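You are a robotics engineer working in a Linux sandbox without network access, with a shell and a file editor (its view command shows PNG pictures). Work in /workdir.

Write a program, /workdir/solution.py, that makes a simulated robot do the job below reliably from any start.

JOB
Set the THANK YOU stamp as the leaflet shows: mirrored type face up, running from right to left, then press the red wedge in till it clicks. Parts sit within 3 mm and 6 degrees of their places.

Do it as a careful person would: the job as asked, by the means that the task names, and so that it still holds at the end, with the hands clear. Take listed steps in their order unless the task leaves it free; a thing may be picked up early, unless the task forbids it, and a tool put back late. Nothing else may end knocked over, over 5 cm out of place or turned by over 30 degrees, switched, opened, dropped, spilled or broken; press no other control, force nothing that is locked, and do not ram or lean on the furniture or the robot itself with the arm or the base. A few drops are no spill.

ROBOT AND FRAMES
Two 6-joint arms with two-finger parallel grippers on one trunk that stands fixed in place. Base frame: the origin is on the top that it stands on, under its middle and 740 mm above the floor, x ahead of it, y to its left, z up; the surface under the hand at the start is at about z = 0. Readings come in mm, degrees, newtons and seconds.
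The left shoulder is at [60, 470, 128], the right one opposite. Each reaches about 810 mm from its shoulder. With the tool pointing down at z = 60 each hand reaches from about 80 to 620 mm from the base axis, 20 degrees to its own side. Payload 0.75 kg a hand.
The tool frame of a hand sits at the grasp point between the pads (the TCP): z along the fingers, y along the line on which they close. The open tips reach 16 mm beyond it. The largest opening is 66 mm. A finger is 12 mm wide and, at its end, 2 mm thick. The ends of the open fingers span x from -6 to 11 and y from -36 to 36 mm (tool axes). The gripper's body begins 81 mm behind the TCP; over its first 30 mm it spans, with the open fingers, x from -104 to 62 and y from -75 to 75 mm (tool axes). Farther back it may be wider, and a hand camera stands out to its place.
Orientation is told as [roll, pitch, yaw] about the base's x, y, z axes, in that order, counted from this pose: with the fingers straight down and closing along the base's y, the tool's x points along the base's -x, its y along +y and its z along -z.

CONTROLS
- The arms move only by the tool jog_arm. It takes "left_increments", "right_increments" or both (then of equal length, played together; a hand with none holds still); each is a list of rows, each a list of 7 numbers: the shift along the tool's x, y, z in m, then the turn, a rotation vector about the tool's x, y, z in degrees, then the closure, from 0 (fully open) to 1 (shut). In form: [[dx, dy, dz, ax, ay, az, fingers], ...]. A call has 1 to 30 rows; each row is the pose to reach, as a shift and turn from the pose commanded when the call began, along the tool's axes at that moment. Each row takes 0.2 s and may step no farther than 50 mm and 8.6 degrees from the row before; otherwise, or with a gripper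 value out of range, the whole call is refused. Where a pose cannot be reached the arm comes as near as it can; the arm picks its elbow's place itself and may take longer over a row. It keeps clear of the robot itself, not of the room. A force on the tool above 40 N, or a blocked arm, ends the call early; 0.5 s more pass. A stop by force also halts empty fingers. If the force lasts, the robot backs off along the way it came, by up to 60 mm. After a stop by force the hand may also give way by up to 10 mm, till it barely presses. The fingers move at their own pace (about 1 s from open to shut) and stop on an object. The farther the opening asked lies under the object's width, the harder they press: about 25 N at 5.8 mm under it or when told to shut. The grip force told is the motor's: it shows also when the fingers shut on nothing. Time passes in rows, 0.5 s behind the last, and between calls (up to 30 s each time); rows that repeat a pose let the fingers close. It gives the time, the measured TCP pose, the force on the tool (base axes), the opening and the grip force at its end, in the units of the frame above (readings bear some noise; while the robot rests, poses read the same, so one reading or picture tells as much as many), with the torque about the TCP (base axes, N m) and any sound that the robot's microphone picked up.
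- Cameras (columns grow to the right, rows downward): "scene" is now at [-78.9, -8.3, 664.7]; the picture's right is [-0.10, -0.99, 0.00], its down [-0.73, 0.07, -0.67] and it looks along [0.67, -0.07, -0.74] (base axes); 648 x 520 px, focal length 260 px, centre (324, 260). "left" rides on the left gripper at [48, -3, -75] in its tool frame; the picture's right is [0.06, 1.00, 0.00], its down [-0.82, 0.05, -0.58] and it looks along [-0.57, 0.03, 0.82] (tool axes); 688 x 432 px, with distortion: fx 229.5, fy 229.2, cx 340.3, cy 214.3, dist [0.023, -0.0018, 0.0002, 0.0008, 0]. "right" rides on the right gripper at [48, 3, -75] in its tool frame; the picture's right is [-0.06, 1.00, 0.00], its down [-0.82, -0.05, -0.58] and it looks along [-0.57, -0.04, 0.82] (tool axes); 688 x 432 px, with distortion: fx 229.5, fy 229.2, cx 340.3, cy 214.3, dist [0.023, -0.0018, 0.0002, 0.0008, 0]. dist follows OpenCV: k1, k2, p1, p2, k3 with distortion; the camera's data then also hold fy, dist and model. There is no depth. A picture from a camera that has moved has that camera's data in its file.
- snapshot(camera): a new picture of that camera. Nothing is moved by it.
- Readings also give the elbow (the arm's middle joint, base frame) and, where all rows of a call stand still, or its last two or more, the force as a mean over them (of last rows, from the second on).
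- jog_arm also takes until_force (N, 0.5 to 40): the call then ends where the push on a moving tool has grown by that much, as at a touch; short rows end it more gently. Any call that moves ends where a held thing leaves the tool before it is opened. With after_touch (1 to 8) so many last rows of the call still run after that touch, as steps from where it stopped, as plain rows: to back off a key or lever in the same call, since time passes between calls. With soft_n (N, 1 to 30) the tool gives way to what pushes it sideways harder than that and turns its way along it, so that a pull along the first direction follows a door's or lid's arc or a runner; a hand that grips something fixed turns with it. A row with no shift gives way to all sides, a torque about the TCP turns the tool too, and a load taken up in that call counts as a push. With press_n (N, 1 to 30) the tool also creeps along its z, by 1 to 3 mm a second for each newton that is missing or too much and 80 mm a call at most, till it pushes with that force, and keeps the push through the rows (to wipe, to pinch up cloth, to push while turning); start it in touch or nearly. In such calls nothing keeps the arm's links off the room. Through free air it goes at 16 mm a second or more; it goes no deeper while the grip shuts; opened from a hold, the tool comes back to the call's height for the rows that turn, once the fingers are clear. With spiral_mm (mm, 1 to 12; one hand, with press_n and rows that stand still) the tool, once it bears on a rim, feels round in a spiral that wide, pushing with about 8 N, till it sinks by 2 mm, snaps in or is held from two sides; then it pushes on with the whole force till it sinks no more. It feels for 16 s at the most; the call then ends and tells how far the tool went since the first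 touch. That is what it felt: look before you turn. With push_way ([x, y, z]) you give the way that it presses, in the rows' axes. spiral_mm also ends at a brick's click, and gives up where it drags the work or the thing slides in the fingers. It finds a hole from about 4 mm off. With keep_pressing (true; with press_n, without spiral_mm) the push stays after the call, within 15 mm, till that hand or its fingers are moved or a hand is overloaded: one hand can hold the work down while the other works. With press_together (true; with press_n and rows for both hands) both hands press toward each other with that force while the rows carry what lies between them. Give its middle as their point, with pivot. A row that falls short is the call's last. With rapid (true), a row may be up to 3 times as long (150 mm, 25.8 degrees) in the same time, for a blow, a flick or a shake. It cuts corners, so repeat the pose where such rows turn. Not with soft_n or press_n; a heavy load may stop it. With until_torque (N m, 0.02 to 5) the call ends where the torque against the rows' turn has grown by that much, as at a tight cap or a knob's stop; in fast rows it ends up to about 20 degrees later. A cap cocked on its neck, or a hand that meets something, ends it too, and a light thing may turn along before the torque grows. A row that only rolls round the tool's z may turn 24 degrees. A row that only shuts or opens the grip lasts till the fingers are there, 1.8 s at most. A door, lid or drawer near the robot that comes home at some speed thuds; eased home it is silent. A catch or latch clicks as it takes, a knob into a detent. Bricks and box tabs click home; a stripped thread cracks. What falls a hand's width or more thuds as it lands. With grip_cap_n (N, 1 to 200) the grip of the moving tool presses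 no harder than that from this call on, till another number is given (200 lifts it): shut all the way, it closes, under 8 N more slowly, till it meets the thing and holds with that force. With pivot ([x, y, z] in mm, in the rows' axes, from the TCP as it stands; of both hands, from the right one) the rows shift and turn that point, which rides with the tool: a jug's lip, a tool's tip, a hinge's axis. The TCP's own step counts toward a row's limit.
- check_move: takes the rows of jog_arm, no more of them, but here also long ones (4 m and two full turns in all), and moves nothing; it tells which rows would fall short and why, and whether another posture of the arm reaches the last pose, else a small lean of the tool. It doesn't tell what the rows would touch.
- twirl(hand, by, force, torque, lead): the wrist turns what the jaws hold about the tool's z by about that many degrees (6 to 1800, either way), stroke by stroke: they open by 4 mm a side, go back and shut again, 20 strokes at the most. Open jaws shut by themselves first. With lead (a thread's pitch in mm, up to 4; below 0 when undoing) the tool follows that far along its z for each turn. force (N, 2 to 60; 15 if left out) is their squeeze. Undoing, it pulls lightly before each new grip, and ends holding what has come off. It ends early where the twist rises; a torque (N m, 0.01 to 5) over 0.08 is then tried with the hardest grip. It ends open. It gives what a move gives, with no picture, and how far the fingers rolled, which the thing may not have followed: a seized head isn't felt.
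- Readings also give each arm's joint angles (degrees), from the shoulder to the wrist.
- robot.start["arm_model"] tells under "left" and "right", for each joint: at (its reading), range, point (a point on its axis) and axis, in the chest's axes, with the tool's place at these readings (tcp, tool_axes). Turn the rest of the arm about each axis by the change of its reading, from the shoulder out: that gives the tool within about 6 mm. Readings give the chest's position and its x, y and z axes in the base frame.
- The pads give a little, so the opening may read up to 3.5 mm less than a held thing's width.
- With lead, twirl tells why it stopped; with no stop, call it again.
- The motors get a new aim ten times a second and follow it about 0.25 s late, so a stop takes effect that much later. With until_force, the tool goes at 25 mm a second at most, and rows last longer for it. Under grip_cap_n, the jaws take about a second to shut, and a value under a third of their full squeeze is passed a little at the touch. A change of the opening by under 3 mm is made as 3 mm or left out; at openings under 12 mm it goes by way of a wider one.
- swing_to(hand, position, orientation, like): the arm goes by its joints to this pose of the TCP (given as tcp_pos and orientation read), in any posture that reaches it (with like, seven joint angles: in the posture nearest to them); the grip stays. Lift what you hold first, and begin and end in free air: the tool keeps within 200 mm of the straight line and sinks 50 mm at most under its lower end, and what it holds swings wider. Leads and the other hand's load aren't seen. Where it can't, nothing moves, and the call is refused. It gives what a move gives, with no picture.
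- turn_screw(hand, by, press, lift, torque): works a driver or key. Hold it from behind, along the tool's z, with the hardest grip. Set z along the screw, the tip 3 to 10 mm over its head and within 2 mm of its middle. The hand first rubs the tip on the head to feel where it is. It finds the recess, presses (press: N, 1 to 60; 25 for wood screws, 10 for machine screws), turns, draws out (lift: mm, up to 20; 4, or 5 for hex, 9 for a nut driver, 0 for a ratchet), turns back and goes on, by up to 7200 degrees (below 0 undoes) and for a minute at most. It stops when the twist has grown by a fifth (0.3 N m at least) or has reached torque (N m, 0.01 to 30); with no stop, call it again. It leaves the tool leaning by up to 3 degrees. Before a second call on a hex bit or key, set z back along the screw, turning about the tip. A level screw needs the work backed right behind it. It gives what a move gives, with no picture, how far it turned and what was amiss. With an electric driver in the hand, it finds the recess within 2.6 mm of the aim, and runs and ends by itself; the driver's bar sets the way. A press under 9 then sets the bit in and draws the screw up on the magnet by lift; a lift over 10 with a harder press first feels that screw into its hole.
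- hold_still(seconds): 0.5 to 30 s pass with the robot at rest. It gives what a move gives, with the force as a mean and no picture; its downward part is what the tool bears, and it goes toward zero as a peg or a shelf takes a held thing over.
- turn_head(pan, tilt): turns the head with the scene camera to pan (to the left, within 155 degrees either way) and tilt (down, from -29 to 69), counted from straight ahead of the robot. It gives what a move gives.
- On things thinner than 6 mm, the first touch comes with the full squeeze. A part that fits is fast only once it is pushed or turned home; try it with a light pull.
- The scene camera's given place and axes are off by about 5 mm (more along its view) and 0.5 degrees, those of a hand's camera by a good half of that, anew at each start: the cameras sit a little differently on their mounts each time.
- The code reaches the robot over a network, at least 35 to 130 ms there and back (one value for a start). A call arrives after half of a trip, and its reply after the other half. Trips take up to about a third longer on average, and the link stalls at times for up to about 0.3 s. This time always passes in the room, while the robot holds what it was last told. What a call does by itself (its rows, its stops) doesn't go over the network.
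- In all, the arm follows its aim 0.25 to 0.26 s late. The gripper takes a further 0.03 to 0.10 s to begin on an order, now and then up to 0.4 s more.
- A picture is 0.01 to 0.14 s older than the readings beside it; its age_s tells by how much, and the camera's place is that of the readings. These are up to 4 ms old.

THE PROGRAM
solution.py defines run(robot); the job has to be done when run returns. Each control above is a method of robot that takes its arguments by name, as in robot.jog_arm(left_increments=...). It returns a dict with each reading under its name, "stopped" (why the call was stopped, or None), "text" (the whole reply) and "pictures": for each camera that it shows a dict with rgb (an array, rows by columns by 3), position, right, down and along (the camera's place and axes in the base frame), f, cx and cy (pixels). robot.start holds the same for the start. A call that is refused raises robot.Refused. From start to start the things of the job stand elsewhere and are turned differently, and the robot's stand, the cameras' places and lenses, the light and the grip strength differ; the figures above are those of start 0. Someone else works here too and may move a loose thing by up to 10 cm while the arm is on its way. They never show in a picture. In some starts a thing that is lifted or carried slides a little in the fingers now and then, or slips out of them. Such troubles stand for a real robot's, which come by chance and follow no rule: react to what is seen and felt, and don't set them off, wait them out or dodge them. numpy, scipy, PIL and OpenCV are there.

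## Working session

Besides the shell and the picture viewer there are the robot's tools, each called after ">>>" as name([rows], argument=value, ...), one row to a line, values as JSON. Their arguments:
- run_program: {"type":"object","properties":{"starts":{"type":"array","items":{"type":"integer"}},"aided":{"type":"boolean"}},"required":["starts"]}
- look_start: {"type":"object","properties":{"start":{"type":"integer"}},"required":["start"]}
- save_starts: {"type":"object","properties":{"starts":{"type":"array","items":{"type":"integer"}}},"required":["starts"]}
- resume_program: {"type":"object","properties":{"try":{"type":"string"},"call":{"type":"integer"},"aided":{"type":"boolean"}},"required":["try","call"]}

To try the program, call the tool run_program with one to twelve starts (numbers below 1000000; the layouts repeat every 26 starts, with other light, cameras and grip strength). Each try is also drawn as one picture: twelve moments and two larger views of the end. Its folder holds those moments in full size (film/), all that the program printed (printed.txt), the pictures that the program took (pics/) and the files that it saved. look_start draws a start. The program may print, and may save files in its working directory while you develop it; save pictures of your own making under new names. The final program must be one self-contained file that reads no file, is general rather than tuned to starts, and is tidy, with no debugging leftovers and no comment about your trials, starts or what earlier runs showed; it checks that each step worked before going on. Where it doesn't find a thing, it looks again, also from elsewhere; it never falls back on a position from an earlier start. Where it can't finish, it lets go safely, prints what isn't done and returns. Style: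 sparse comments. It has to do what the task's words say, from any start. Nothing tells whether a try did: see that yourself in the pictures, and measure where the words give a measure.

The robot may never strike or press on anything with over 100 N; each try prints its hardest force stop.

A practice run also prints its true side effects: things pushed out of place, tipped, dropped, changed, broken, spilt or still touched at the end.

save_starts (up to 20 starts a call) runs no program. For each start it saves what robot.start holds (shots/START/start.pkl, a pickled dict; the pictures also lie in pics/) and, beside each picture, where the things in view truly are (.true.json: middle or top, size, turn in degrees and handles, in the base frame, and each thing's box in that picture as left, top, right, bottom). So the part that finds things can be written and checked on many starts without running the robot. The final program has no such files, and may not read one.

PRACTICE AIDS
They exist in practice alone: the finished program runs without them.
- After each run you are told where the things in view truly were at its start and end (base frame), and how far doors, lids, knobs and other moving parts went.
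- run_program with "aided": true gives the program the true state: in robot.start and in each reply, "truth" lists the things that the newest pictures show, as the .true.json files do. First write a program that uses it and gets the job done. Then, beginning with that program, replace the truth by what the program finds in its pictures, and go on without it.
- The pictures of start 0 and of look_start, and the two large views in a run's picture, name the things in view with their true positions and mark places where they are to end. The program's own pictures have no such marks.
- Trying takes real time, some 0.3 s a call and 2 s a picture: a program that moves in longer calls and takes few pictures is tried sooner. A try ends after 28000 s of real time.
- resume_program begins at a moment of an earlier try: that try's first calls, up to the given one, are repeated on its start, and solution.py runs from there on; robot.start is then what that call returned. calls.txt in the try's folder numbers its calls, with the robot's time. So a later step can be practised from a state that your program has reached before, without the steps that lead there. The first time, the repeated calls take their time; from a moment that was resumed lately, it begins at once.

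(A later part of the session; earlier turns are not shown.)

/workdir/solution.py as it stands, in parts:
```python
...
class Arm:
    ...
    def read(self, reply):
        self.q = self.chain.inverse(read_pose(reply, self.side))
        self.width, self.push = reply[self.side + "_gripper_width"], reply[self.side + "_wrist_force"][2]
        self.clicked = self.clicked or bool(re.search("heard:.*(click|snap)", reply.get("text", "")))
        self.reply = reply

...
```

```bash
cd /workdir; cat src/a_geom.py src/c_finger.py src/d_board.py src/e_kin.py; ./build.sh final; python -m pyflakes solution.py 2>&1 | head; awk 'length>120' solution.py | wc -l; grep -n "#" solution.py; grep -nE "truth|open\(|pickle|print\(" solution.py
```

```text
"""Set the THANK YOU stamp.

The head's camera finds the board and what lies round it; the hands' cameras read each block and correct the arms'
readings against the board. Blocks are stood up where needed and set from right to left, then the wedge is pressed in.
"""
import functools
import itertools
import math
import re
from dataclasses import dataclass, replace

import cv2
import numpy as np
from scipy.ndimage import maximum_filter, median_filter
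from scipy.spatial.transform import Rotation

EX, EY, EZ = np.eye(3)
DOWN = np.diag([-1.0, 1.0, -1.0])
rad = np.radians
norm = np.linalg.norm


# Geometry (mm, radians)

def rot(v):
    return cv2.Rodrigues(np.asarray(v, float))[0]


def turn_y(a):
    c, s = math.cos(a), math.sin(a)
    return np.array([[c, 0, s], [0, 1, 0], [-s, 0, c]])


def turn_z(a):
    c, s = math.cos(a), math.sin(a)
    return np.array([[c, -s, 0], [s, c, 0], [0, 0, 1]])


def rotvec(R):
    return Rotation.from_matrix(R[:3, :3]).as_rotvec()


def pose(R=np.eye(3), p=(0, 0, 0)):
    T = np.eye(4)
    T[:3, :3], T[:3, 3] = R, p
    return T


def inv(T):
    return pose(T[:3, :3].T, -T[:3, :3].T @ T[:3, 3])


def apply(T, X):
    return np.asarray(X, float) @ T[:3, :3].T + T[:3, 3]


def shifted(T, d):
    return pose(T[:3, :3], T[:3, 3] + d)


def screw(twist):
    v, w = twist[:3], twist[3:]
    return pose(rot(w), v + np.cross(w, v) / 2 + np.cross(w, np.cross(w, v)) / 6)


def twists_in(T, B):
    """Twists (columns of B, about the origin of T's parent frame) in the frame T."""
    R = T[:3, :3].T
    return np.vstack([R @ (B[:3] + np.cross(B[3:].T, T[:3, 3]).T), R @ B[3:]])


def spread(shift, degrees):
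    return np.diag(np.r_[np.ones(3) * shift, np.ones(3) * rad(degrees)])


def gap(A, B):
    return np.r_[A[:3, 3] - B[:3, 3], rotvec(A[:3, :3] @ B[:3, :3].T)]


def box(x, y, z):
    return np.array([sorted(x), sorted(y), sorted(z)], float).T


def hidden(P, eye, boxes):
    """Which of the points P a box (pose, corners) hides from the eye."""
    out = np.zeros(len(P), bool)
    for T, (lo, hi) in boxes:
        back = inv(T)
        p = apply(back, P)
        d = apply(back, eye) - p + 1e-9
        a, b = (lo + 0.3 - p) / d, (hi - 0.3 - p) / d
        near, far = np.minimum(a, b).max(1), np.maximum(a, b).min(1)
        out |= (near < far) & (far > 0) & (near < 1)
    return out


class Solids:
    def __init__(self, boxes):
        self.turns = np.array([T[:3, :3] for T, _ in boxes])
        self.middles = np.array([apply(T, corners.mean(0)) for T, corners in boxes])
        self.halves = np.array([(hi - lo) / 2 for _, (lo, hi) in boxes])

    def apart(self, P, which=slice(None)):
        out = np.abs((P - self.middles[which, None]) @ self.turns[which]) - self.halves[which, None]
        return norm(np.maximum(out, 0), axis=2) + np.minimum(out.max(2), 0)

    def distance(self, P, reach=20):
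        """Each point's distance from the nearest box (below 0 inside it), exact up to reach."""
        middle = P.mean(0)
        near = self.apart(middle[None])[:, 0] < norm(P - middle, axis=1).max() + reach
        return self.apart(P, near).min(0, initial=reach)


# The gripper as its own camera sees it (tool frame)

TIP = np.array([4.5, 0.0, 16.0])
DARK, ANY = (-1, -1, -1), (0, 0, 0)
WOOD, RED = (0.75, 0.65, -0.05), (0.3, -0.7, -0.55)


def finger_edges(opening):
    out = []
    h = opening / 2
    for s in (-1, 1):
        for a, b, inward, step in (((8.1, h - 0.73, 14.2), (1.2, h - 0.73, 14.2), (0, 1, -0.3), 1.2),
                                   ((-0.9, h - 0.56, 12.5), (-20.9, h + 4.83, -43.8), (0.3, 1, 0), 2),
                                   ((9.86, h + 1.07, 12.7), (15.75, h + 13.8, -16.8), (-1, 0, -0.3), 1.6),
                                   ((26.45, h + 17, -45), (26.45, h + 23, -45), (-1, 0, -1), 0.8)):
            out.append(edge(*np.array([a, b, inward]) * [1, s, 1], DARK, step))
    return np.vstack(out)


def mask_fingers(view, mount, opening):
    blade = [(9.6, -0.7, 14.2), (-0.3, -0.7, 14.2), (9.6, 0.5, 14.2), (-25, 5.5, -55), (-19, 6, -68),
             (18, 6, -52), (19, 21.5, -34), (13, 24, -52)]
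    slide = [(x, y, z) for x, z in ((26.5, -45), (26, -55), (20, -68), (-4, -68), (-4, -47)) for y in (4.5, 25.5)]
    cover = np.zeros_like(view.clear)
    for s in (-1, 1):
        for part in (blade, slide):
            uv = view.project(apply(inv(mount), (np.array(part) + [0, opening / 2, 0]) * [1, s, 1]))
            cv2.fillConvexPoly(cover, cv2.convexHull(np.rint(uv).astype(np.int32)), 1)
    view.clear = 1 - cv2.dilate(cover, np.ones((5, 5), np.uint8))


def find_mount(views, opening, told):
    """The hand camera's pose in the tool frame, from views of the fingers."""
    for view in views:
        view.cam = told
    fit = Fit(views, lambda v, T: finger_edges(opening), np.eye(4), twists_in(inv(told), spread([3, 3, 4], 0.25)), 40)
    return inv(fit.T) @ told if fit.quality > 0.25 else told


# The type board; its frame, on the table under the holder's middle, is the frame of the job

BOARD_TOP, RAIL_TOP, TYPE_TOP, CHANNEL_FLOOR, CHANNEL_END = 8.0, 30.0, 45.0, 20.0, 92.0
BOARD_X, BOARD_Y = (-80, 110), (-300, 300)
HERE = np.eye(4)
RAILS = [(HERE, box((12.5 * s, 23.1 * s), (-101, 101), (8, RAIL_TOP))) for s in (-1, 1)]
ENDS = [(HERE, box((-13, 13), (CHANNEL_END * s, 101 * s), (8, RAIL_TOP))) for s in (-1, 1)]
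HOLDER = RAILS + ENDS
RIMS = [(HERE, box(x, np.array(y) * s, (8, 12))) for s in (-1, 1) for x, y in (
    ((-75, -71), (130, 295)), ((101, 105), (130, 295)), ((-75, 105), (130, 134)), ((-75, 105), (291, 295)))]
BRACKETS = [(HERE, box((13 * s, 31 * s), (89 * t, 109 * t), (8, 16))) for s in (-1, 1) for t in (-1, 1)]
SLAB = (HERE, box(BOARD_X, BOARD_Y, (0, BOARD_TOP)))
TABLE = (HERE, box((-2000, 2000), (-2000, 2000), (-100, 0)))
FIXTURES = [SLAB, (HERE, box((-13, 13), (-93, 93), (8, CHANNEL_FLOOR)))] + HOLDER + RIMS + BRACKETS


def board_model():
    E = [frame((-79.7, 109.7), BOARD_Y, 7.05, DARK, 9, 0.5),
         frame((-9, 9), (94.2, 99.1), 29.8, RED, 3), frame((-9, 9), (79.9, 89), CHANNEL_FLOOR, RED, 3, 1, (0, 1, 3))]
    for s in (-1, 1):
        E += [frame((-75, 105), (130.2 * s, 295.35 * s), 11.8, WOOD, 8),
              frame((-71, 101), (134.2 * s, 291.35 * s), 11.8, WOOD, 8, hole=True),
              frame((13.4 * s, 23.15 * s), (-101.1, 101.1), RAIL_TOP, WOOD, 4, 1, (0, 1, 2)),
              frame((13.4 * s, 23.15 * s), (-90, 90), RAIL_TOP, WOOD, 6, 0.5, (3,)),
              frame((-11, 11), (92.05 * s, 101.1 * s), 29.8, WOOD, 3.5, 1, (0, 2))]
    return np.vstack(E)


BOARD_EDGES = board_model()


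def board_edges(view, T, blocks=()):
    E, eye = BOARD_EDGES, apply(inv(T), view.cam[:3, 3])
    near_side = (E[:, 2] < BOARD_TOP) & (((eye - E[:, :3]) * E[:, 6:9]).sum(1) < 0)
    return E[~near_side & ~hidden(E[:, :3], eye, [*HOLDER, *RIMS, *blocks])]


def over_board(P):
    return (P[..., 0] > BOARD_X[0]) & (P[..., 0] < BOARD_X[1]) & (np.abs(P[..., 1]) < BOARD_Y[1])


def in_holder(p):
    return abs(p[0]) < 24 and abs(p[1]) < 102


def ground_height(p):
    """The level on which a part with its middle at p rests."""
    if in_holder(p) and p[2] > TYPE_TOP + 5:
        return TYPE_TOP
    return max([0.0] + [hi[2] for _, (lo, hi) in FIXTURES[:4] if np.all((p[:2] > lo[:2]) & (p[:2] < hi[:2]))])


def match_plane(view, plane_at, turns, reach, size, patches, pitch=4.0):
    """Best match of a pattern of rectangles (x0, x1, y0, y1, shade) on the planes plane_at(turn)."""
    def grid(limits):
        return np.meshgrid(*[np.arange(a, b, pitch) + pitch / 2 for a, b in limits], indexing="ij")

    def detail(grey):
        grey = np.log(grey + 25)
        return grey - cv2.blur(grey, (21, 21))
    x, y = grid(size)
    pattern = np.ones(x.shape, np.float32)
    for x0, x1, y0, y1, shade in patches:
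        pattern[(x > x0) & (x < x1) & (y > y0) & (y < y1)] = shade
    pattern = detail(200 * cv2.GaussianBlur(pattern, (0, 0), 1))
    grey = cv2.GaussianBlur(view.img.mean(2), (0, 0), 1)
    x, y = grid([(a - r, b + r) for (a, b), r in zip(size, reach)])
    best = (-1, None)
    for turn in turns:
        T = plane_at(turn)
        flat = detail(view.at(view.pixels(apply(T, np.stack([x, y, 0 * x], -1))), grey))
        _, score, _, (j, i) = cv2.minMaxLoc(cv2.matchTemplate(flat, pattern, cv2.TM_CCOEFF_NORMED))
        if score > best[0]:
            best = score, T @ pose(p=(i * pitch - reach[0], j * pitch - reach[1], 0))
    return best


def find_board(view):
    """The board's pose in the frame of the view's camera pose, or None."""
    patches = [(*BOARD_X, *BOARD_Y, 0.25), (-23, 23, -101, 101, 0.55)]
    score, T = match_plane(view, lambda a: pose(rot(EZ * rad(a)), (280, 0, BOARD_TOP)), range(-45, 46, 3),
                           (240, 240), ((-104, 136), (-324, 324)), patches)
    if score < 0.35:
        return None
    fit = Fit([view], board_edges, shifted(T, -BOARD_TOP * EZ), spread([7, 7, 5], [0.6, 0.6, 1.5]), 12)
    return fit.T if fit.quality > 0.3 else None


def find_leaflet(view):
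    """The leaflet and its stand as boxes; none if it doesn't show."""
    patches = [(275, 293, -59, 194, 0.55), (207, 225, 126, 197, 0.3), (188, 225, -200, 121, 0.7),
               (101, 136, -200, 200, 0.7), (31, 67, -32, 114, 0.35), (27, 62, -193, -47, 0.35),
               (13, 50, 122, 174, 0.65)]
    slope = pose(rot(EY * rad(-60)))

    def best(places):
        score, T = match_plane(view, lambda p: pose(rot(EZ * rad(p[1])), (p[0], 0, 0)) @ slope, places,
                               (4, 300), ((4, 298), (-208, 208)), patches)
        return score, T @ inv(slope)
    score, T = best([(x, a) for x in range(80, 380, 15) for a in range(-40, 41, 8)])
    a = math.atan2(T[1, 0], T[0, 0])
    x = T[0, 3] + T[1, 3] * math.tan(a)
    score, T = best([(x + dx, math.degrees(a) + da) for dx in range(-20, 21, 4) for da in range(-6, 7)])
    return leaflet_solids(shifted(T, -T[2, 3] * EZ)) if score > 0.35 else []


def leaflet_solids(foot):
    sheet = foot @ pose(turn_y(rad(-60))), box((-2, 299), (-212, 212), (-14, 0))
    return [sheet, (foot, box((0, 200), (-212, 212), (0, 6))), (foot, box((110, 200), (-212, 212), (0, 190)))]


# The arms: nominal kinematics, and the errors of the readings as learnt from pictures of the board

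SIDES = ("left", "right")
JOINT_RANGE = rad([[-170, -100, 32, -150, 8, -170], [170, 66, 172, 150, 120, 170]])
JOINT_EASE = rad([[10, 15, 45, 40, 20, 12], [10, 15, 15, 40, 12, 12]])
JOINT_STIFFNESS = np.array([260, 260, 260, 120, 120, 60]) * 1e3
UPPER_ARM, FOREARM, HAND = np.array([59.55, 0, 300]), 300.0, 199.7


def column(x, y, r, height):
    slab = box((-r, r), (-0.27 * r, 0.27 * r), (0, height))
    return [(pose(turn_z(rad(a)), (x, y, 0)), slab) for a in range(0, 180, 30)]


def shoulder_stands(r, height):
    return column(60, 470, r, height) + column(60, -470, r, height)


MAST = [(HERE, box((-60, 24), (-24, 24), (0, 400)))]
STANDS = column(0, 0, 56, 12) + column(0, 0, 44, 50) + shoulder_stands(100, 22) + shoulder_stands(62, 150)


class Chain:
    def __init__(self, side):
        self.sign = -1 if side == "left" else 1
        self.shoulder = np.array([60.0, -470.0 * self.sign, 128.0])

    def links(self, q):
        """The tool's pose, the elbow and the wrist."""
        R = turn_z(self.sign * q[0]) @ turn_y(q[1])
        elbow = self.shoulder + R @ UPPER_ARM
        R = R @ turn_y(q[2])
        wrist = elbow + FOREARM * R[:, 2]
        R = R @ turn_z(self.sign * q[3]) @ turn_y(q[4]) @ turn_z(self.sign * q[5])
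        return pose(R, wrist + HAND * R[:, 2]), elbow, wrist

    def forward(self, q):
        return self.links(q)[0]

    def inverse(self, T):
        w = T[:3, 3] - HAND * T[:3, 2] - self.shoulder
        r, upper = math.hypot(w[0], w[1]), norm(UPPER_ARM)
        c = (r * r + w[2] ** 2 - upper ** 2 - FOREARM ** 2) / (2 * upper * FOREARM)
        bend, crook = math.acos(min(1, max(-1, c))), math.atan2(UPPER_ARM[0], UPPER_ARM[2])
        swing = math.atan2(w[1], w[0])
        lift = math.atan2(r, w[2]) - math.atan2(FOREARM * math.sin(bend), upper + FOREARM * math.cos(bend))
        M = (turn_z(swing) @ turn_y(lift + bend)).T @ T[:3, :3]
        return np.array([self.sign * swing, lift - crook, bend + crook, self.sign * math.atan2(M[1, 2], M[0, 2]),
                         math.acos(min(1, max(-1, M[2, 2]))), self.sign * math.atan2(M[2, 1], -M[2, 0])])

    @staticmethod
    def strain(q):
        room = (q - JOINT_RANGE) * [[1], [-1]] / JOINT_EASE
        return 4 * float((np.maximum(0, 1 - room) ** 2).sum()) if room.min() > 0 else np.inf

    def friction(self, q):
        """The middle and the half width of the band in which the joints rest, counted from their command."""
        r = norm((self.forward(q)[:3, 3] - self.shoulder)[:2]) / 500
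        return rad([0, 1.1 * r, 0.46, 0, 0.05, 0]), rad([0.13, 0.8 * r, 0.48, 0.2, 0.25, 0.2])


class Calibration:
    """Kalman filter over the board's place and, for each arm, its joint offsets, base and tool."""

    def __init__(self):
        arm = np.r_[rad([0.7, 1, 1, 3, 3, 3]), 2, 2, 2.5, rad([0.3, 0.4, 0.1]), 0.7, 0.5, 1, rad([0.15] * 3)]
        self.x = np.zeros(3 + 2 * len(arm))
        self.P = np.diag(np.r_[0, 0, 0, arm, arm] ** 2)
        self.chains = {side: Chain(side) for side in SIDES}
        self.place_board(HERE)

    def place_board(self, board):
        self.board0 = pose(turn_z(math.atan2(board[1, 0], board[0, 0])), [*board[:2, 3], 0])
        self.x[:3] = self.P[:3] = self.P[:, :3] = 0
        self.P[:3, :3] = np.diag([10, 10, rad(0.8)]) ** 2
        self.frames = {side: self.parts(side, self.x) for side in SIDES}

    def parts(self, side, x):
        own = x[3:21] if side == "left" else x[21:]
        shoulder = pose(p=self.chains[side].shoulder)
        base = inv(self.board(x)) @ shoulder @ screw(own[6:12]) @ inv(shoulder)
        return base, own[:6], screw(own[12:])

    def board(self, x=None):
        x = self.x if x is None else x
        return self.board0 @ pose(turn_z(x[2]), (x[0], x[1], 0))

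    def tool(self, side, q, x=None):
        base, offsets, end = self.frames[side] if x is None else self.parts(side, x)
        return base @ self.chains[side].forward(q + offsets) @ end

    def joints(self, side, T):
        base, offsets, end = self.frames[side]
        return self.chains[side].inverse(inv(base) @ T @ inv(end)) - offsets

    def board_may_have_moved(self, shift):
        self.P[:3, :3] += np.diag([shift, shift, shift / 250]) ** 2

    def correct(self, side, q, view, mount, blocks):
        """Fit the board in a hand's picture, learn from it and set the view's camera pose."""
        tool = self.tool(side, q)
        view.cam = tool @ mount
        steps = np.eye(len(self.x)) * 1e-4
        J = np.array([gap(tool @ inv(self.tool(side, q, self.x + d)), HERE) for d in steps]).T / 1e-4
        noise = twists_in(inv(tool), spread(0.2, 0.07))
        B = np.linalg.cholesky(J @ self.P @ J.T + noise @ noise.T)
        loose = np.sqrt(np.trace((twists_in(tool, B)[:3]) @ twists_in(tool, B)[:3].T))
        fit = Fit([view], lambda v, T: board_edges(v, T, blocks), HERE, B, min(45, 8 * loose) * (loose > 1.2))
        if fit.mass < 25 or fit.quality < 0.3:
            return False
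        gain = self.P @ np.linalg.solve(B, J).T
        self.x = self.x + gain @ fit.z
        self.P = self.P - gain @ (np.eye(6) - np.linalg.inv(np.eye(6) + 0.3 * fit.info)) @ gain.T
        self.frames = {side: self.parts(side, self.x) for side in SIDES}
        view.cam = inv(fit.T) @ view.cam
        return True
1859 solution.py
python3.13: No module named pyflakes
0
23:# Geometry (mm, radians)
114:# Pictures and the fitting of edge models to them
281:# The gripper as its own camera sees it (tool frame)
320:# The type board; its frame, on the table under the holder's middle, is the frame of the job
431:# The arms: nominal kinematics, and the errors of the readings as learnt from pictures of the board
549:# The parts: x across the row, y toward the letter's top, z out of the type face
690:        seen, model = (both - face @ np.linalg.lstsq(face, both, rcond=None)[0]).T  # less the light's slope
700:# Finding the parts
936:# Moving an arm; poses are the tool's true poses in the board's frame
1178:# Planning: which hand takes a part how, and where it sets it down
1352:# The job
1428:    # Looking
1550:            # A block on its side has much the same outline as one that lies face down.
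1617:    # Handling
1649:            # A block that is canted in the channel would lift the holder with it.
1859:    print("Not done: " + "; ".join(faults) if faults else "The type is set and the wedge has clicked in.")
```

```bash
cd /workdir; python - <<'EOF'
import ast,re,collections
s=open('solution.py').read(); t=ast.parse(s)
words=collections.Counter(re.findall(r'[A-Za-z_]\w*',s))
names=set()
for n in ast.walk(t):
    if isinstance(n,(ast.FunctionDef,ast.ClassDef)): names.add(n.name)
    if isinstance(n,ast.Name) and isinstance(n.ctx,ast.Store): names.add(n.id)
    if isinstance(n,ast.Attribute) and isinstance(n.ctx,ast.Store): names.add(n.attr)
    if isinstance(n,ast.arg): names.add(n.arg)
print([n for n in names if words[n]<2])
EOF
cp solution.py dev/final_v1.py; md5sum solution.py
```

```text
['run']
68fb9b4efa058652e6f3fe092017e332  solution.py
```

>>> run_program(starts=[1000,1001,1002,1003,1004,1005,1006,1007,1008,1009,1010,1011])

```text
start 1000: the program ran to its end; ended at 440 s after 296 calls; force stops 0; side effects: none; picture: runs/034_start1000/film.png
truly, at the start (base frame, mm): letter t block middle [443.0, 114.0, 12.0], turned 118.0 degrees; letter h block middle [298.0, -358.0, 12.0], turned -167.0 degrees; letter a block middle [251.0, -252.0, 20.0], turned -75.0 degrees; letter n block middle [386.0, 302.0, 12.0], turned 148.0 degrees; letter k block middle [197.0, -316.0, 12.0], turned -179.0 degrees; heart block middle [442.0, 233.0, 12.0], turned 75.0 degrees; letter y block middle [323.0, 300.0, 12.0], turned -77.0 degrees; letter o block middle [295.0, 221.0, 20.0], turned -32.0 degrees; letter u block middle [381.0, -372.0, 12.0], turned -39.0 degrees; locking wedge middle [313.0, -310.0, 15.0], turned -20.0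 degrees; stamp holder middle [302.0, -43.0, 19.0], turned -90.0 degrees; type board middle [317.0, -43.0, 8.0], turned -90.0 degrees; letter e block middle [277.0, 170.0, 20.0], turned -95.0 degrees; letter l block middle [357.0, -256.0, 20.0], turned -87.0 degrees; leaflet middle [530.0, -154.0, 133.0], turned -91.0 degrees
truly, at the end (base frame, mm): letter t block middle [302.0, -128.0, 32.0], turned -90.0 degrees; letter h block middle [302.0, -110.0, 32.0], turned -90.0 degrees; letter a block middle [302.0, -91.0, 32.0], turned -90.0 degrees; letter n block middle [302.0, -72.0, 32.0], turned 90.0 degrees; letter k block middle [302.0, -54.0, 32.0], turned -90.0 degrees; heart block middle [302.0, -34.0, 32.0], turned -90.0 degrees; letter y block middle [302.0, -15.0, 32.0], turned -90.0 degrees; letter o block middle [302.0, 4.0, 32.0], turned -90.0 degrees; letter u block middle [302.0, 23.0, 32.0], turned -90.0 degrees; locking wedge middle [302.0, 41.0, 31.0], turned -90.0 degrees; letter l block middle [357.0, -256.0, 20.0], turned -87.0 degrees; letter e block middle [277.0, 170.0, 20.0], turned -95.0 degrees; leaflet middle [530.0, -154.0, 133.0], turned -91.0 degrees; stamp holder middle [302.0, -43.0, 19.0], turned -90.0 degrees; type board middle [317.0, -43.0, 8.0], turned -90.0 degrees
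The type is set and the wedge has clicked in.

start 1001: the program ran to its end; ended at 410 s after 285 calls; force stops 0; side effects: none; picture: runs/034_start1001/film.png
truly, at the start (base frame, mm): letter t block middle [441.0, 306.0, 12.0], turned 146.0 degrees; letter h block middle [185.0, -292.0, 12.0], turned -81.0 degrees; letter a block middle [314.0, -321.0, 12.0], turned -172.0 degrees; letter n block middle [270.0, 352.0, 12.0], turned 11.0 degrees; letter k block middle [382.0, -259.0, 20.0], turned 126.0 degrees; heart block middle [329.0, 177.0, 20.0], turned 25.0 degrees; letter y block middle [439.0, 199.0, 12.0], turned 5.0 degrees; letter o block middle [315.0, 357.0, 12.0], turned 58.0 degrees; letter u block middle [210.0, -201.0, 12.0], turned -11.0 degrees; locking wedge middle [303.0, -211.0, 15.0], turned -63.0 degrees; letter l block middle [357.0, -206.0, 20.0], turned -87.0 degrees; stamp holder middle [302.0, 7.0, 19.0], turned -90.0 degrees; letter e block middle [277.0, 220.0, 20.0], turned -95.0 degrees; type board middle [317.0, 7.0, 8.0], turned -90.0 degrees; leaflet middle [578.0, -89.0, 133.0], turned -92.0 degrees
truly, at the end (base frame, mm): letter t block middle [302.0, -78.0, 32.0], turned -90.0 degrees; letter h block middle [302.0, -60.0, 32.0], turned -90.0 degrees; letter a block middle [302.0, -41.0, 32.0], turned -90.0 degrees; letter n block middle [302.0, -22.0, 32.0], turned 90.0 degrees; letter k block middle [302.0, -4.0, 32.0], turned -90.0 degrees; heart block middle [302.0, 16.0, 32.0], turned -90.0 degrees; letter y block middle [302.0, 35.0, 32.0], turned -90.0 degrees; letter o block middle [302.0, 54.0, 32.0], turned 90.0 degrees; letter u block middle [302.0, 73.0, 32.0], turned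 -90.0 degrees; locking wedge middle [302.0, 91.0, 31.0], turned -90.0 degrees; letter e block middle [277.0, 220.0, 20.0], turned -95.0 degrees; letter l block middle [357.0, -206.0, 20.0], turned -87.0 degrees; stamp holder middle [302.0, 7.0, 19.0], turned -90.0 degrees
The type is set and the wedge has clicked in.

start 1002: the program ran to its end; ended at 531 s after 337 calls; force stops 0; side effects: none; picture: runs/034_start1002/film.png
truly, at the start (base frame, mm): letter t block middle [195.0, 180.0, 8.0], turned 17.0 degrees; letter h block middle [350.0, -322.0, 12.0], turned 92.0 degrees; letter a block middle [269.0, -321.0, 12.0], turned -60.0 degrees; letter n block middle [443.0, 292.0, 12.0], turned 141.0 degrees; letter k block middle [278.0, -247.0, 20.0], turned 31.0 degrees; heart block middle [447.0, 175.0, 12.0], turned 19.0 degrees; letter y block middle [267.0, 180.0, 20.0], turned -15.0 degrees; letter o block middle [444.0, 225.0, 12.0], turned 108.0 degrees; letter u block middle [403.0, -308.0, 12.0], turned 65.0 degrees; locking wedge middle [278.0, -172.0, 15.0], turned 22.0 degrees; stamp holder middle [302.0, 7.0, 19.0], turned -90.0 degrees; type board middle [317.0, 7.0, 8.0], turned -90.0 degrees; letter l block middle [357.0, -206.0, 20.0], turned -87.0 degrees; letter e block middle [277.0, 220.0, 20.0], turned -95.0 degrees; leaflet middle [580.0, -56.0, 133.0], turned -91.0 degrees
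truly, at the end (base frame, mm): letter t block middle [302.0, -78.0, 32.0], turned -90.0 degrees; letter h block middle [302.0, -60.0, 32.0], turned 90.0 degrees; letter a block middle [302.0, -41.0, 32.0], turned -90.0 degrees; letter n block middle [302.0, -22.0, 32.0], turned 90.0 degrees; letter k block middle [302.0, -4.0, 32.0], turned -90.0 degrees; heart block middle [302.0, 16.0, 32.0], turned -90.0 degrees; letter y block middle [302.0, 35.0, 32.0], turned -90.0 degrees; letter o block middle [302.0, 54.0, 32.0], turned 90.0 degrees; letter u block middle [302.0, 73.0, 32.0], turned -90.0 degrees; locking wedge middle [302.0, 91.0, 31.0], turned -90.0 degrees; letter e block middle [277.0, 220.0, 20.0], turned -95.0 degrees; letter l block middle [357.0, -206.0, 20.0], turned -87.0 degrees; stamp holder middle [302.0, 7.0, 19.0], turned -90.0 degrees
The type is set and the wedge has clicked in.

start 1003: the program ran to its end; ended at 406 s after 272 calls; force stops 0; side effects: none; picture: runs/034_start1003/film.png
truly, at the start (base frame, mm): letter t block middle [379.0, 204.0, 12.0], turned -17.0 degrees; letter h block middle [231.0, -196.0, 20.0], turned 54.0 degrees; letter a block middle [275.0, -372.0, 12.0], turned 131.0 degrees; letter n block middle [378.0, 253.0, 16.0], turned -80.0 degrees; letter k block middle [255.0, -301.0, 20.0], turned 14.0 degrees; heart block middle [389.0, 155.0, 12.0], turned 82.0 degrees; letter y block middle [240.0, 306.0, 12.0], turned -144.0 degrees; letter o block middle [367.0, 302.0, 12.0], turned -141.0 degrees; letter u block middle [263.0, -258.0, 20.0], turned 140.0 degrees; locking wedge middle [202.0, -287.0, 15.0], turned 150.0 degrees; stamp holder middle [252.0, -43.0,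 19.0], turned -90.0 degrees; type board middle [267.0, -43.0, 8.0], turned -90.0 degrees; letter e block middle [227.0, 170.0, 20.0], turned -95.0 degrees; letter l block middle [307.0, -256.0, 20.0], turned -87.0 degrees; leaflet middle [504.0, -147.0, 133.0], turned -97.0 degrees
truly, at the end (base frame, mm): letter t block middle [252.0, -128.0, 32.0], turned -90.0 degrees; letter h block middle [252.0, -110.0, 32.0], turned 90.0 degrees; letter a block middle [252.0, -91.0, 32.0], turned -90.0 degrees; letter n block middle [253.0, -72.0, 32.0], turned -90.0 degrees; letter k block middle [253.0, -54.0, 32.0], turned -90.0 degrees; heart block middle [252.0, -34.0, 32.0], turned -90.0 degrees; letter y block middle [253.0, -15.0, 32.0], turned -90.0 degrees; letter o block middle [252.0, 3.0, 32.0], turned -90.0 degrees; letter u block middle [252.0, 23.0, 32.0], turned -90.0 degrees; locking wedge middle [252.0, 41.0, 31.0], turned -90.0 degrees; letter l block middle [307.0, -256.0, 20.0], turned -87.0 degrees; letter e block middle [227.0, 170.0, 20.0], turned -95.0 degrees; leaflet middle [504.0, -147.0, 133.0], turned -97.0 degrees; stamp holder middle [252.0, -44.0, 19.0], turned -90.0 degrees; type board middle [267.0, -43.0, 8.0], turned -90.0 degrees
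The type is set and the wedge has clicked in.

start 1004: the program ran to its end; ended at 501 s after 320 calls; force stops 0; side effects: none; picture: runs/034_start1004/film.png
truly, at the start (base frame, mm): letter t block middle [304.0, 298.0, 20.0], turned 176.0 degrees; letter h block middle [218.0, -147.0, 20.0], turned -130.0 degrees; letter a block middle [244.0, -222.0, 20.0], turned -107.0 degrees; letter n block middle [296.0, 207.0, 20.0], turned 157.0 degrees; letter k block middle [267.0, -155.0, 20.0], turned -53.0 degrees; heart block middle [212.0, 394.0, 12.0], turned 119.0 degrees; letter y block middle [256.0, 398.0, 12.0], turned -82.0 degrees; letter o block middle [388.0, 291.0, 12.0], turned -56.0 degrees; letter u block middle [329.0, -282.0, 9.0], turned -139.0 degrees; locking wedge middle [181.0, -270.0, 7.0], turned 76.0 degrees; letter l block middle [307.0, -156.0, 20.0], turned -87.0 degrees; leaflet middle [513.0, 29.0, 133.0], turned -86.0 degrees; letter e block middle [227.0, 270.0, 20.0], turned -95.0 degrees; stamp holder middle [252.0, 57.0, 19.0], turned -90.0 degrees; type board middle [267.0, 57.0, 8.0], turned -90.0 degrees
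truly, at the end (base frame, mm): letter t block middle [252.0, -28.0, 32.0], turned -90.0 degrees; letter h block middle [252.0, -10.0, 32.0], turned -90.0 degrees; letter a block middle [252.0, 9.0, 32.0], turned -90.0 degrees; letter n block middle [252.0, 27.0, 32.0], turned 90.0 degrees; letter k block middle [252.0, 46.0, 32.0], turned -90.0 degrees; heart block middle [252.0, 65.0, 32.0], turned -90.0 degrees; letter y block middle [252.0, 85.0, 32.0], turned -90.0 degrees; letter o block middle [252.0, 103.0, 32.0], turned -90.0 degrees; letter u block middle [252.0, 123.0, 32.0], turned -90.0 degrees; locking wedge middle [252.0, 141.0, 31.0], turned 90.0 degrees; letter e block middle [227.0, 270.0, 20.0], turned -95.0 degrees; letter l block middle [307.0, -156.0, 20.0], turned -87.0 degrees; stamp holder middle [252.0, 56.0, 19.0], turned -90.0 degrees; type board middle [267.0, 57.0, 8.0], turned -90.0 degrees
The type is set and the wedge has clicked in.

start 1005: the program ran to its end; ended at 505 s after 309 calls; force stops 0; side effects: none; picture: runs/034_start1005/film.png
truly, at the start (base frame, mm): letter t block middle [346.0, 184.0, 12.0], turned 30.0 degrees; letter h block middle [147.0, -373.0, 12.0], turned -179.0 degrees; letter a block middle [108.0, -281.0, 16.0], turned -134.0 degrees; letter n block middle [311.0, 271.0, 16.0], turned -15.0 degrees; letter k block middle [247.0, -373.0, 12.0], turned -152.0 degrees; heart block middle [195.0, 134.0, 20.0], turned -101.0 degrees; letter y block middle [232.0, 305.0, 12.0], turned -147.0 degrees; letter o block middle [219.0, 219.0, 20.0], turned -164.0 degrees; letter u block middle [232.0, -220.0, 20.0], turned -42.0 degrees; locking wedge middle [109.0, -214.0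, 7.0], turned -90.0 degrees; stamp holder middle [202.0, -43.0, 19.0], turned -90.0 degrees; type board middle [217.0, -43.0, 8.0], turned -90.0 degrees; leaflet middle [455.0, -92.0, 133.0], turned -84.0 degrees; letter e block middle [177.0, 170.0, 20.0], turned -95.0 degrees; letter l block middle [257.0, -256.0, 20.0], turned -87.0 degrees
truly, at the end (base frame, mm): letter t block middle [203.0, -127.0, 32.0], turned -90.0 degrees; letter h block middle [203.0, -109.0, 32.0], turned -90.0 degrees; letter a block middle [202.0, -90.0, 32.0], turned -90.0 degrees; letter n block middle [202.0, -72.0, 32.0], turned -90.0 degrees; letter k block middle [202.0, -53.0, 32.0], turned -90.0 degrees; heart block middle [202.0, -34.0, 32.0], turned -90.0 degrees; letter y block middle [202.0, -14.0, 32.0], turned -90.0 degrees; letter o block middle [202.0, 4.0, 32.0], turned -90.0 degrees; letter u block middle [202.0, 25.0, 32.0], turned -90.0 degrees; locking wedge middle [202.0, 42.0, 31.0], turned -90.0 degrees; letter l block middle [257.0, -256.0, 20.0], turned -87.0 degrees; letter e block middle [177.0, 170.0, 20.0], turned -95.0 degrees; leaflet middle [455.0, -92.0, 133.0], turned -84.0 degrees; stamp holder middle [202.0, -43.0, 19.0], turned -90.0 degrees; type board middle [217.0, -43.0, 8.0], turned -90.0 degrees
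The type is set and the wedge has clicked in.

start 1006: the program ran to its end; ended at 545 s after 333 calls; force stops 0; side effects: none; picture: runs/034_start1006/film.png
truly, at the start (base frame, mm): letter t block middle [148.0, 292.0, 12.0], turned 173.0 degrees; letter h block middle [57.0, -232.0, 12.0], turned 75.0 degrees; letter a block middle [220.0, -379.0, 9.0], turned 34.0 degrees; letter n block middle [176.0, 211.0, 20.0], turned -163.0 degrees; letter k block middle [127.0, -208.0, 20.0], turned -94.0 degrees; heart block middle [293.0, 304.0, 12.0], turned 105.0 degrees; letter y block middle [173.0, 123.0, 20.0], turned 151.0 degrees; letter o block middle [292.0, 217.0, 12.0], turned 93.0 degrees; letter u block middle [200.0, -306.0, 20.0], turned -140.0 degrees; locking wedge middle [116.0, -272.0, 15.0], turned 88.0 degrees; leaflet middle [403.0, -42.0, 133.0], turned -92.0 degrees; stamp holder middle [152.0, -43.0, 19.0], turned -90.0 degrees; type board middle [167.0, -43.0, 8.0], turned -90.0 degrees; letter e block middle [127.0, 170.0, 20.0], turned -95.0 degrees; letter l block middle [207.0, -256.0, 20.0], turned -87.0 degrees
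truly, at the end (base frame, mm): letter t block middle [153.0, -127.0, 32.0], turned -90.0 degrees; letter h block middle [152.0, -110.0, 32.0], turned 90.0 degrees; letter a block middle [152.0, -91.0, 32.0], turned -90.0 degrees; letter n block middle [152.0, -72.0, 32.0], turned -90.0 degrees; letter k block middle [153.0, -54.0, 32.0], turned -90.0 degrees; heart block middle [152.0, -34.0, 32.0], turned -90.0 degrees; letter y block middle [153.0, -15.0, 32.0], turned -90.0 degrees; letter o block middle [152.0, 4.0, 32.0], turned -90.0 degrees; letter u block middle [152.0, 24.0, 32.0], turned -91.0 degrees; locking wedge middle [152.0, 42.0, 31.0], turned -91.0 degrees; letter l block middle [207.0, -256.0, 20.0], turned -87.0 degrees; letter e block middle [127.0, 170.0, 20.0], turned -95.0 degrees; leaflet middle [403.0, -42.0, 133.0], turned -92.0 degrees; stamp holder middle [152.0, -43.0, 19.0], turned -90.0 degrees; type board middle [167.0, -43.0, 8.0], turned -90.0 degrees
The type is set and the wedge has clicked in.

start 1007: the program ran to its end; ended at 488 s after 309 calls; force stops 0; side effects: none; picture: runs/034_start1007/film.png
truly, at the start (base frame, mm): letter t block middle [211.0, 210.0, 20.0], turned 1.0 degrees; letter h block middle [190.0, -204.0, 20.0], turned 76.0 degrees; letter a block middle [227.0, -258.0, 20.0], turned -67.0 degrees; letter n block middle [196.0, 271.0, 20.0], turned -135.0 degrees; letter k block middle [214.0, -308.0, 16.0], turned -38.0 degrees; heart block middle [280.0, 356.0, 12.0], turned -132.0 degrees; letter y block middle [185.0, 336.0, 12.0], turned 147.0 degrees; letter o block middle [231.0, 354.0, 12.0], turned -169.0 degrees; letter u block middle [108.0, -273.0,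 12.0], turned 82.0 degrees; locking wedge middle [226.0, -163.0, 15.0], turned -118.0 degrees; leaflet middle [464.0, 27.0, 133.0], turned -87.0 degrees; stamp holder middle [202.0, 7.0, 19.0], turned -90.0 degrees; type board middle [217.0, 7.0, 8.0], turned -90.0 degrees; letter l block middle [257.0, -206.0, 20.0], turned -87.0 degrees; letter e block middle [177.0, 220.0, 20.0], turned -95.0 degrees
truly, at the end (base frame, mm): letter t block middle [203.0, -78.0, 32.0], turned -90.0 degrees; letter h block middle [202.0, -60.0, 32.0], turned 90.0 degrees; letter a block middle [203.0, -41.0, 32.0], turned -90.0 degrees; letter n block middle [203.0, -22.0, 32.0], turned -90.0 degrees; letter k block middle [202.0, -4.0, 32.0], turned -90.0 degrees; heart block middle [202.0, 16.0, 32.0], turned -90.0 degrees; letter y block middle [202.0, 35.0, 32.0], turned -90.0 degrees; letter o block middle [202.0, 53.0, 32.0], turned 90.0 degrees; letter u block middle [202.0, 73.0, 32.0], turned -90.0 degrees; locking wedge middle [202.0, 91.0, 31.0], turned -90.0 degrees; letter e block middle [177.0, 220.0, 20.0], turned -95.0 degrees; letter l block middle [257.0, -206.0, 20.0], turned -87.0 degrees; stamp holder middle [202.0, 7.0, 19.0], turned -90.0 degrees; type board middle [217.0, 7.0, 8.0], turned -90.0 degrees
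The type is set and the wedge has clicked in.

start 1008: the program ran to its end; ended at 479 s after 308 calls; force stops 0; side effects: none; picture: runs/034_start1008/film.png
truly, at the start (base frame, mm): letter t block middle [370.0, 218.0, 20.0], turned -52.0 degrees; letter h block middle [185.0, -205.0, 20.0], turned 157.0 degrees; letter a block middle [206.0, -269.0, 12.0], turned 151.0 degrees; letter n block middle [362.0, 404.0, 12.0], turned -58.0 degrees; letter k block middle [169.0, -185.0, 20.0], turned 118.0 degrees; heart block middle [239.0, 406.0, 12.0], turned -19.0 degrees; letter y block middle [359.0, 362.0, 12.0], turned 110.0 degrees; letter o block middle [298.0, 372.0, 16.0], turned -151.0 degrees; letter u block middle [366.0, -240.0, 12.0], turned 141.0 degrees; locking wedge middle [217.0, -209.0, 15.0], turned 144.0 degrees; letter l block middle [262.0, -160.0, 20.0], turned -99.0 degrees; stamp holder middle [252.0, 60.0, 19.0], turned -102.0 degrees; type board middle [267.0, 57.0, 8.0], turned -102.0 degrees; leaflet middle [530.0, 48.0, 133.0], turned -89.0 degrees; letter e block middle [272.0, 274.0, 20.0], turned -107.0 degrees
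truly, at the end (base frame, mm): letter t block middle [235.0, -23.0, 32.0], turned -102.0 degrees; letter h block middle [239.0, -5.0, 32.0], turned -102.0 degrees; letter a block middle [243.0, 13.0, 32.0], turned -102.0 degrees; letter n block middle [247.0, 31.0, 32.0], turned -102.0 degrees; letter k block middle [250.0, 49.0, 32.0], turned -102.0 degrees; heart block middle [255.0, 68.0, 32.0], turned -102.0 degrees; letter y block middle [259.0, 87.0, 32.0], turned -102.0 degrees; letter o block middle [263.0, 106.0, 32.0], turned 78.0 degrees; letter u block middle [266.0, 125.0, 32.0], turned -102.0 degrees; locking wedge middle [270.0, 142.0, 31.0], turned -102.0 degrees; letter e block middle [272.0, 274.0, 20.0], turned -107.0 degrees; letter l block middle [262.0, -160.0, 20.0], turned -99.0 degrees; stamp holder middle [253.0, 60.0, 19.0], turned -102.0 degrees; type board middle [267.0, 57.0, 8.0], turned -102.0 degrees
The type is set and the wedge has clicked in.

start 1009: the program ran to its end; ended at 413 s after 288 calls; force stops 0; side effects: none; picture: runs/034_start1009/film.png
truly, at the start (base frame, mm): letter t block middle [226.0, 220.0, 20.0], turned -125.0 degrees; letter h block middle [214.0, -164.0, 20.0], turned 15.0 degrees; letter a block middle [232.0, -120.0, 20.0], turned -77.0 degrees; letter n block middle [309.0, 406.0, 12.0], turned 144.0 degrees; letter k block middle [279.0, -251.0, 12.0], turned 31.0 degrees; heart block middle [339.0, 220.0, 12.0], turned -132.0 degrees; letter y block middle [255.0, 396.0, 12.0], turned -128.0 degrees; letter o block middle [341.0, 350.0, 12.0], turned -48.0 degrees; letter u block middle [139.0, -248.0, 12.0], turned 112.0 degrees; locking wedge middle [254.0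, -201.0, 15.0], turned 90.0 degrees; leaflet middle [472.0, 57.0, 133.0], turned -90.0 degrees; stamp holder middle [202.0, 54.0, 19.0], turned -78.0 degrees; type board middle [217.0, 57.0, 8.0], turned -78.0 degrees; letter l block middle [300.0, -143.0, 20.0], turned -75.0 degrees; letter e block middle [133.0, 257.0, 20.0], turned -83.0 degrees
truly, at the end (base frame, mm): letter t block middle [220.0, -29.0, 32.0], turned -78.0 degrees; letter h block middle [216.0, -11.0, 32.0], turned 102.0 degrees; letter a block middle [212.0, 7.0, 32.0], turned -78.0 degrees; letter n block middle [209.0, 26.0, 32.0], turned 102.0 degrees; letter k block middle [205.0, 43.0, 32.0], turned -78.0 degrees; heart block middle [200.0, 63.0, 32.0], turned -78.0 degrees; letter y block middle [197.0, 82.0, 32.0], turned -78.0 degrees; letter o block middle [193.0, 100.0, 32.0], turned -78.0 degrees; letter u block middle [189.0, 119.0, 32.0], turned -78.0 degrees; locking wedge middle [185.0, 137.0, 31.0], turned -78.0 degrees; letter e block middle [134.0, 257.0, 20.0], turned -83.0 degrees; letter l block middle [300.0, -143.0, 20.0], turned -75.0 degrees; stamp holder middle [203.0, 54.0, 19.0], turned -78.0 degrees; type board middle [217.0, 57.0, 8.0], turned -78.0 degrees; leaflet middle [472.0, 57.0, 133.0], turned -90.0 degrees
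The type is set and the wedge has clicked in.

start 1010: the program ran to its end; ended at 446 s after 290 calls; force stops 0; side effects: none; picture: runs/034_start1010/film.png
truly, at the start (base frame, mm): letter t block middle [227.0, 111.0, 20.0], turned -98.0 degrees; letter h block middle [141.0, -215.0, 20.0], turned 59.0 degrees; letter a block middle [150.0, -358.0, 12.0], turned 39.0 degrees; letter n block middle [61.0, 145.0, 12.0], turned -2.0 degrees; letter k block middle [61.0, -281.0, 12.0], turned -4.0 degrees; heart block middle [229.0, 290.0, 12.0], turned -14.0 degrees; letter y block middle [116.0, 99.0, 20.0], turned -90.0 degrees; letter o block middle [207.0, 207.0, 20.0], turned -134.0 degrees; letter u block middle [207.0, -208.0, 20.0], turned -85.0 degrees; locking wedge middle [158.0, -295.0, 15.0], turned -176.0 degrees; letter l block middle [207.0, -256.0, 20.0], turned -87.0 degrees; leaflet middle [399.0, 16.0, 133.0], turned -85.0 degrees; stamp holder middle [152.0, -43.0, 19.0], turned -90.0 degrees; type board middle [167.0, -43.0, 8.0], turned -90.0 degrees; letter e block middle [127.0, 170.0, 20.0], turned -95.0 degrees
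truly, at the end (base frame, mm): letter t block middle [152.0, -128.0, 32.0], turned -90.0 degrees; letter h block middle [152.0, -110.0, 32.0], turned 90.0 degrees; letter a block middle [152.0, -91.0, 32.0], turned -90.0 degrees; letter n block middle [152.0, -73.0, 32.0], turned -90.0 degrees; letter k block middle [152.0, -54.0, 32.0], turned -90.0 degrees; heart block middle [152.0, -35.0, 32.0], turned -90.0 degrees; letter y block middle [152.0, -15.0, 32.0], turned -90.0 degrees; letter o block middle [152.0, 3.0, 32.0], turned -90.0 degrees; letter u block middle [152.0, 23.0, 32.0], turned -90.0 degrees; locking wedge middle [152.0, 41.0, 31.0], turned -90.0 degrees; letter l block middle [207.0, -257.0, 20.0], turned -86.0 degrees; letter e block middle [127.0, 169.0, 20.0], turned -95.0 degrees; stamp holder middle [152.0, -44.0, 19.0], turned -90.0 degrees; type board middle [167.0, -44.0, 8.0], turned -90.0 degrees; leaflet middle [399.0, 16.0, 133.0], turned -85.0 degrees
The type is set and the wedge has clicked in.

start 1011: the program ran to its end; ended at 354 s after 255 calls; force stops 0; side effects: none; picture: runs/034_start1011/film.png
truly, at the start (base frame, mm): letter t block middle [285.0, 178.0, 12.0], turned -120.0 degrees; letter h block middle [154.0, -179.0, 20.0], turned 122.0 degrees; letter a block middle [58.0, -260.0, 12.0], turned -176.0 degrees; letter n block middle [166.0, 247.0, 20.0], turned -80.0 degrees; letter k block middle [109.0, -155.0, 20.0], turned 106.0 degrees; heart block middle [241.0, 209.0, 20.0], turned -180.0 degrees; letter y block middle [181.0, 347.0, 12.0], turned -56.0 degrees; letter o block middle [151.0, 178.0, 20.0], turned 57.0 degrees; letter u block middle [184.0, -241.0,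 20.0], turned -137.0 degrees; locking wedge middle [112.0, -244.0, 15.0], turned -180.0 degrees; leaflet middle [428.0, 80.0, 133.0], turned -93.0 degrees; letter l block middle [207.0, -206.0, 20.0], turned -87.0 degrees; stamp holder middle [152.0, 7.0, 19.0], turned -90.0 degrees; type board middle [167.0, 7.0, 8.0], turned -90.0 degrees; letter e block middle [127.0, 220.0, 20.0], turned -95.0 degrees
truly, at the end (base frame, mm): letter t block middle [152.0, -77.0, 32.0], turned -90.0 degrees; letter h block middle [151.0, -59.0, 32.0], turned 90.0 degrees; letter a block middle [152.0, -40.0, 32.0], turned -90.0 degrees; letter n block middle [152.0, -22.0, 32.0], turned -90.0 degrees; letter k block middle [152.0, -3.0, 32.0], turned -90.0 degrees; heart block middle [151.0, 16.0, 32.0], turned -90.0 degrees; letter y block middle [151.0, 36.0, 32.0], turned -90.0 degrees; letter o block middle [152.0, 54.0, 32.0], turned 90.0 degrees; letter u block middle [152.0, 74.0, 32.0], turned -90.0 degrees; locking wedge middle [152.0, 92.0, 31.0], turned -90.0 degrees; letter l block middle [207.0, -206.0, 20.0], turned -87.0 degrees; letter e block middle [127.0, 220.0, 20.0], turned -95.0 degrees; leaflet middle [428.0, 80.0, 133.0], turned -93.0 degrees; stamp holder middle [152.0, 7.0, 19.0], turned -90.0 degrees
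The type is set and the wedge has clicked in.
```

View /workdir/runs/034_start1004/film.png

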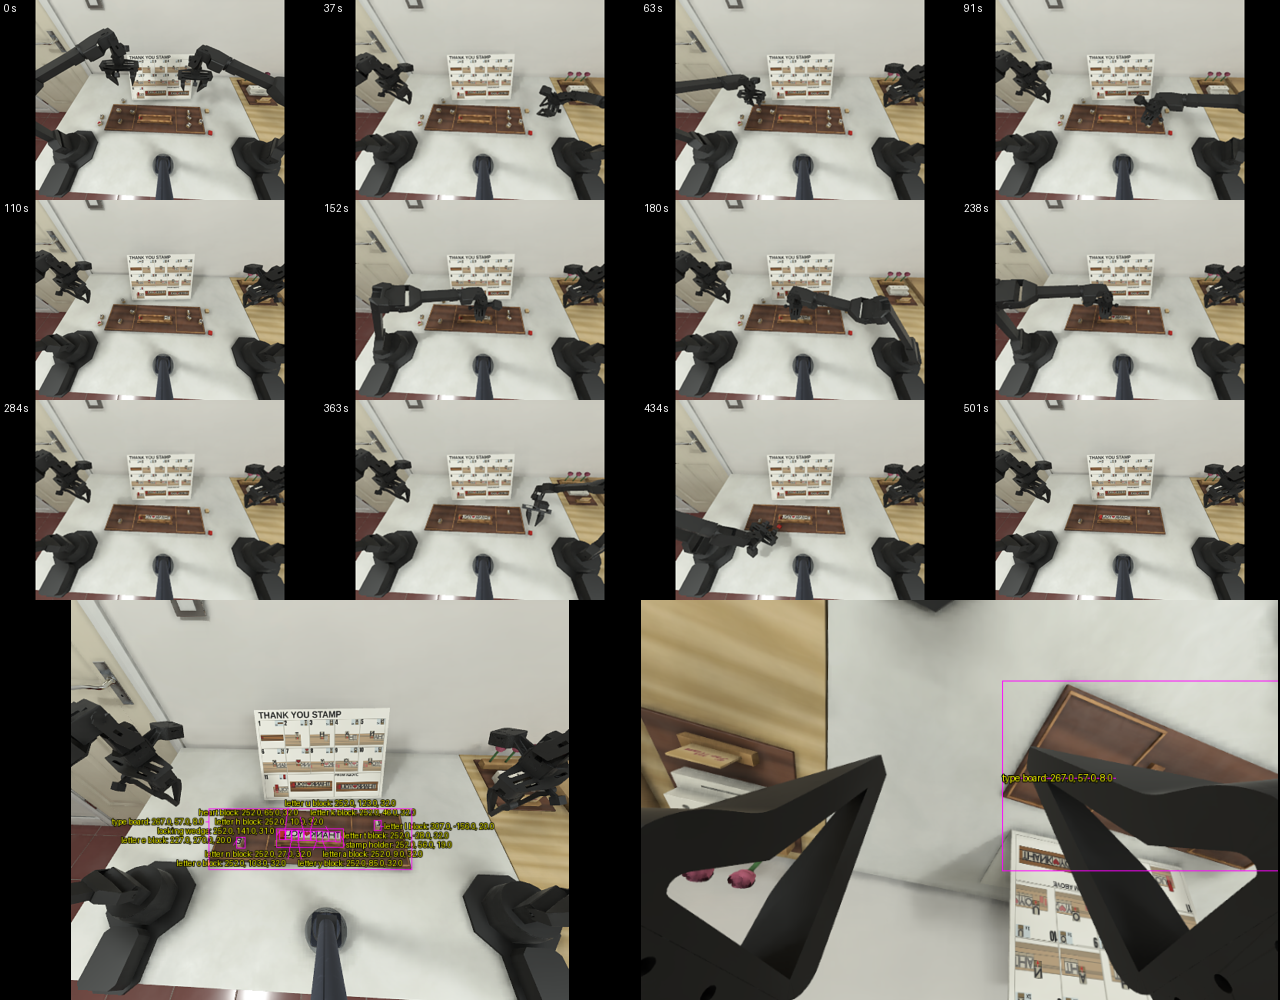

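```bash
cd /workdir; ls runs/034_start1004 runs/034_start1004/film; head -c 1200 runs/034_start1004/calls.txt; echo; tail -n 14 runs/034_start1004/calls.txt | cut -c1-200; grep -il -E "thud|slip|left the|stopped" runs/034_*/calls.txt
```

```text
runs/034_start1004:
calls.txt
film
film.png
pics
printed.txt
solution.py

runs/034_start1004/film:
00_0s.png
01_37s.png
02_63s.png
03_91s.png
04_110s.png
05_152s.png
06_180s.png
07_238s.png
08_284s.png
09_363s.png
10_434s.png
11_501s.png
1 1.6 s swing_to
2 1.6 s snapshot
3 3.3 s swing_to
4 3.4 s snapshot
5 3.5 s snapshot
6 8.9 s jog_arm
7 8.9 s snapshot
8 12.9 s jog_arm
9 12.9 s snapshot
10 16.0 s jog_arm
11 16.1 s snapshot
12 18.3 s jog_arm
13 18.3 s snapshot
14 20.6 s jog_arm
15 20.7 s snapshot
16 26.4 s jog_arm
17 27.5 s jog_arm
18 27.6 s snapshot
19 31.4 s jog_arm
20 31.4 s snapshot
21 37.0 s jog_arm
22 37.0 s snapshot
23 40.4 s jog_arm
24 43.9 s jog_arm
25 44.0 s snapshot
26 48.2 s jog_arm
27 48.3 s snapshot
28 51.4 s jog_arm
29 51.4 s snapshot
30 53.9 s jog_arm
31 53.9 s snapshot
32 56.9 s jog_arm
33 57.0 s snapshot
34 59.6 s jog_arm
35 59.7 s snapshot
36 63.2 s jog_arm
37 63.3 s snapshot
38 63.4 s check_move
39 64.6 s jog_arm
40 65.7 s jog_arm
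41 67.1 s jog_arm
42 68.3 s jog_arm
43 73.3 s jog_arm
44 73.4 s snapshot
45 74.6 s jog_arm
46 74.6 s snapshot
47 75.8 s jog_arm
48 77.2 s jog_arm
49 78.4 s jog_arm
50 79.8 s jog_arm
51 81.1 s jog_arm
52 81.2 s snapshot
53 85.5 s jog_arm
54 85.6 s snapshot
55 89.6 s jog_arm
56 89.6 s snapshot
57 89.8 s check_move
58 90.9 s jog_arm
59 92.1 s jog_arm
60 93.4 s jog_arm
61 94.4 s jog_arm
62 98.1 s jog_arm
63 98.1 s snapshot
64 99.3 s jog_arm
65 99.4 s snapshot
66 100.6 s jo
307 482.1 s snapshot
308 484.2 s jog_arm
309 484.3 s snapshot
310 488.6 s jog_arm
311 488.6 s snapshot
312 490.0 s jog_arm
313 491.4 s jog_arm
314 492.6 s jog_arm
315 493.7 s jog_arm
316 494.7 s jog_arm
317 496.0 s jog_arm
318 497.6 s jog_arm
319 497.7 s snapshot
320 500.7 s jog_arm
```

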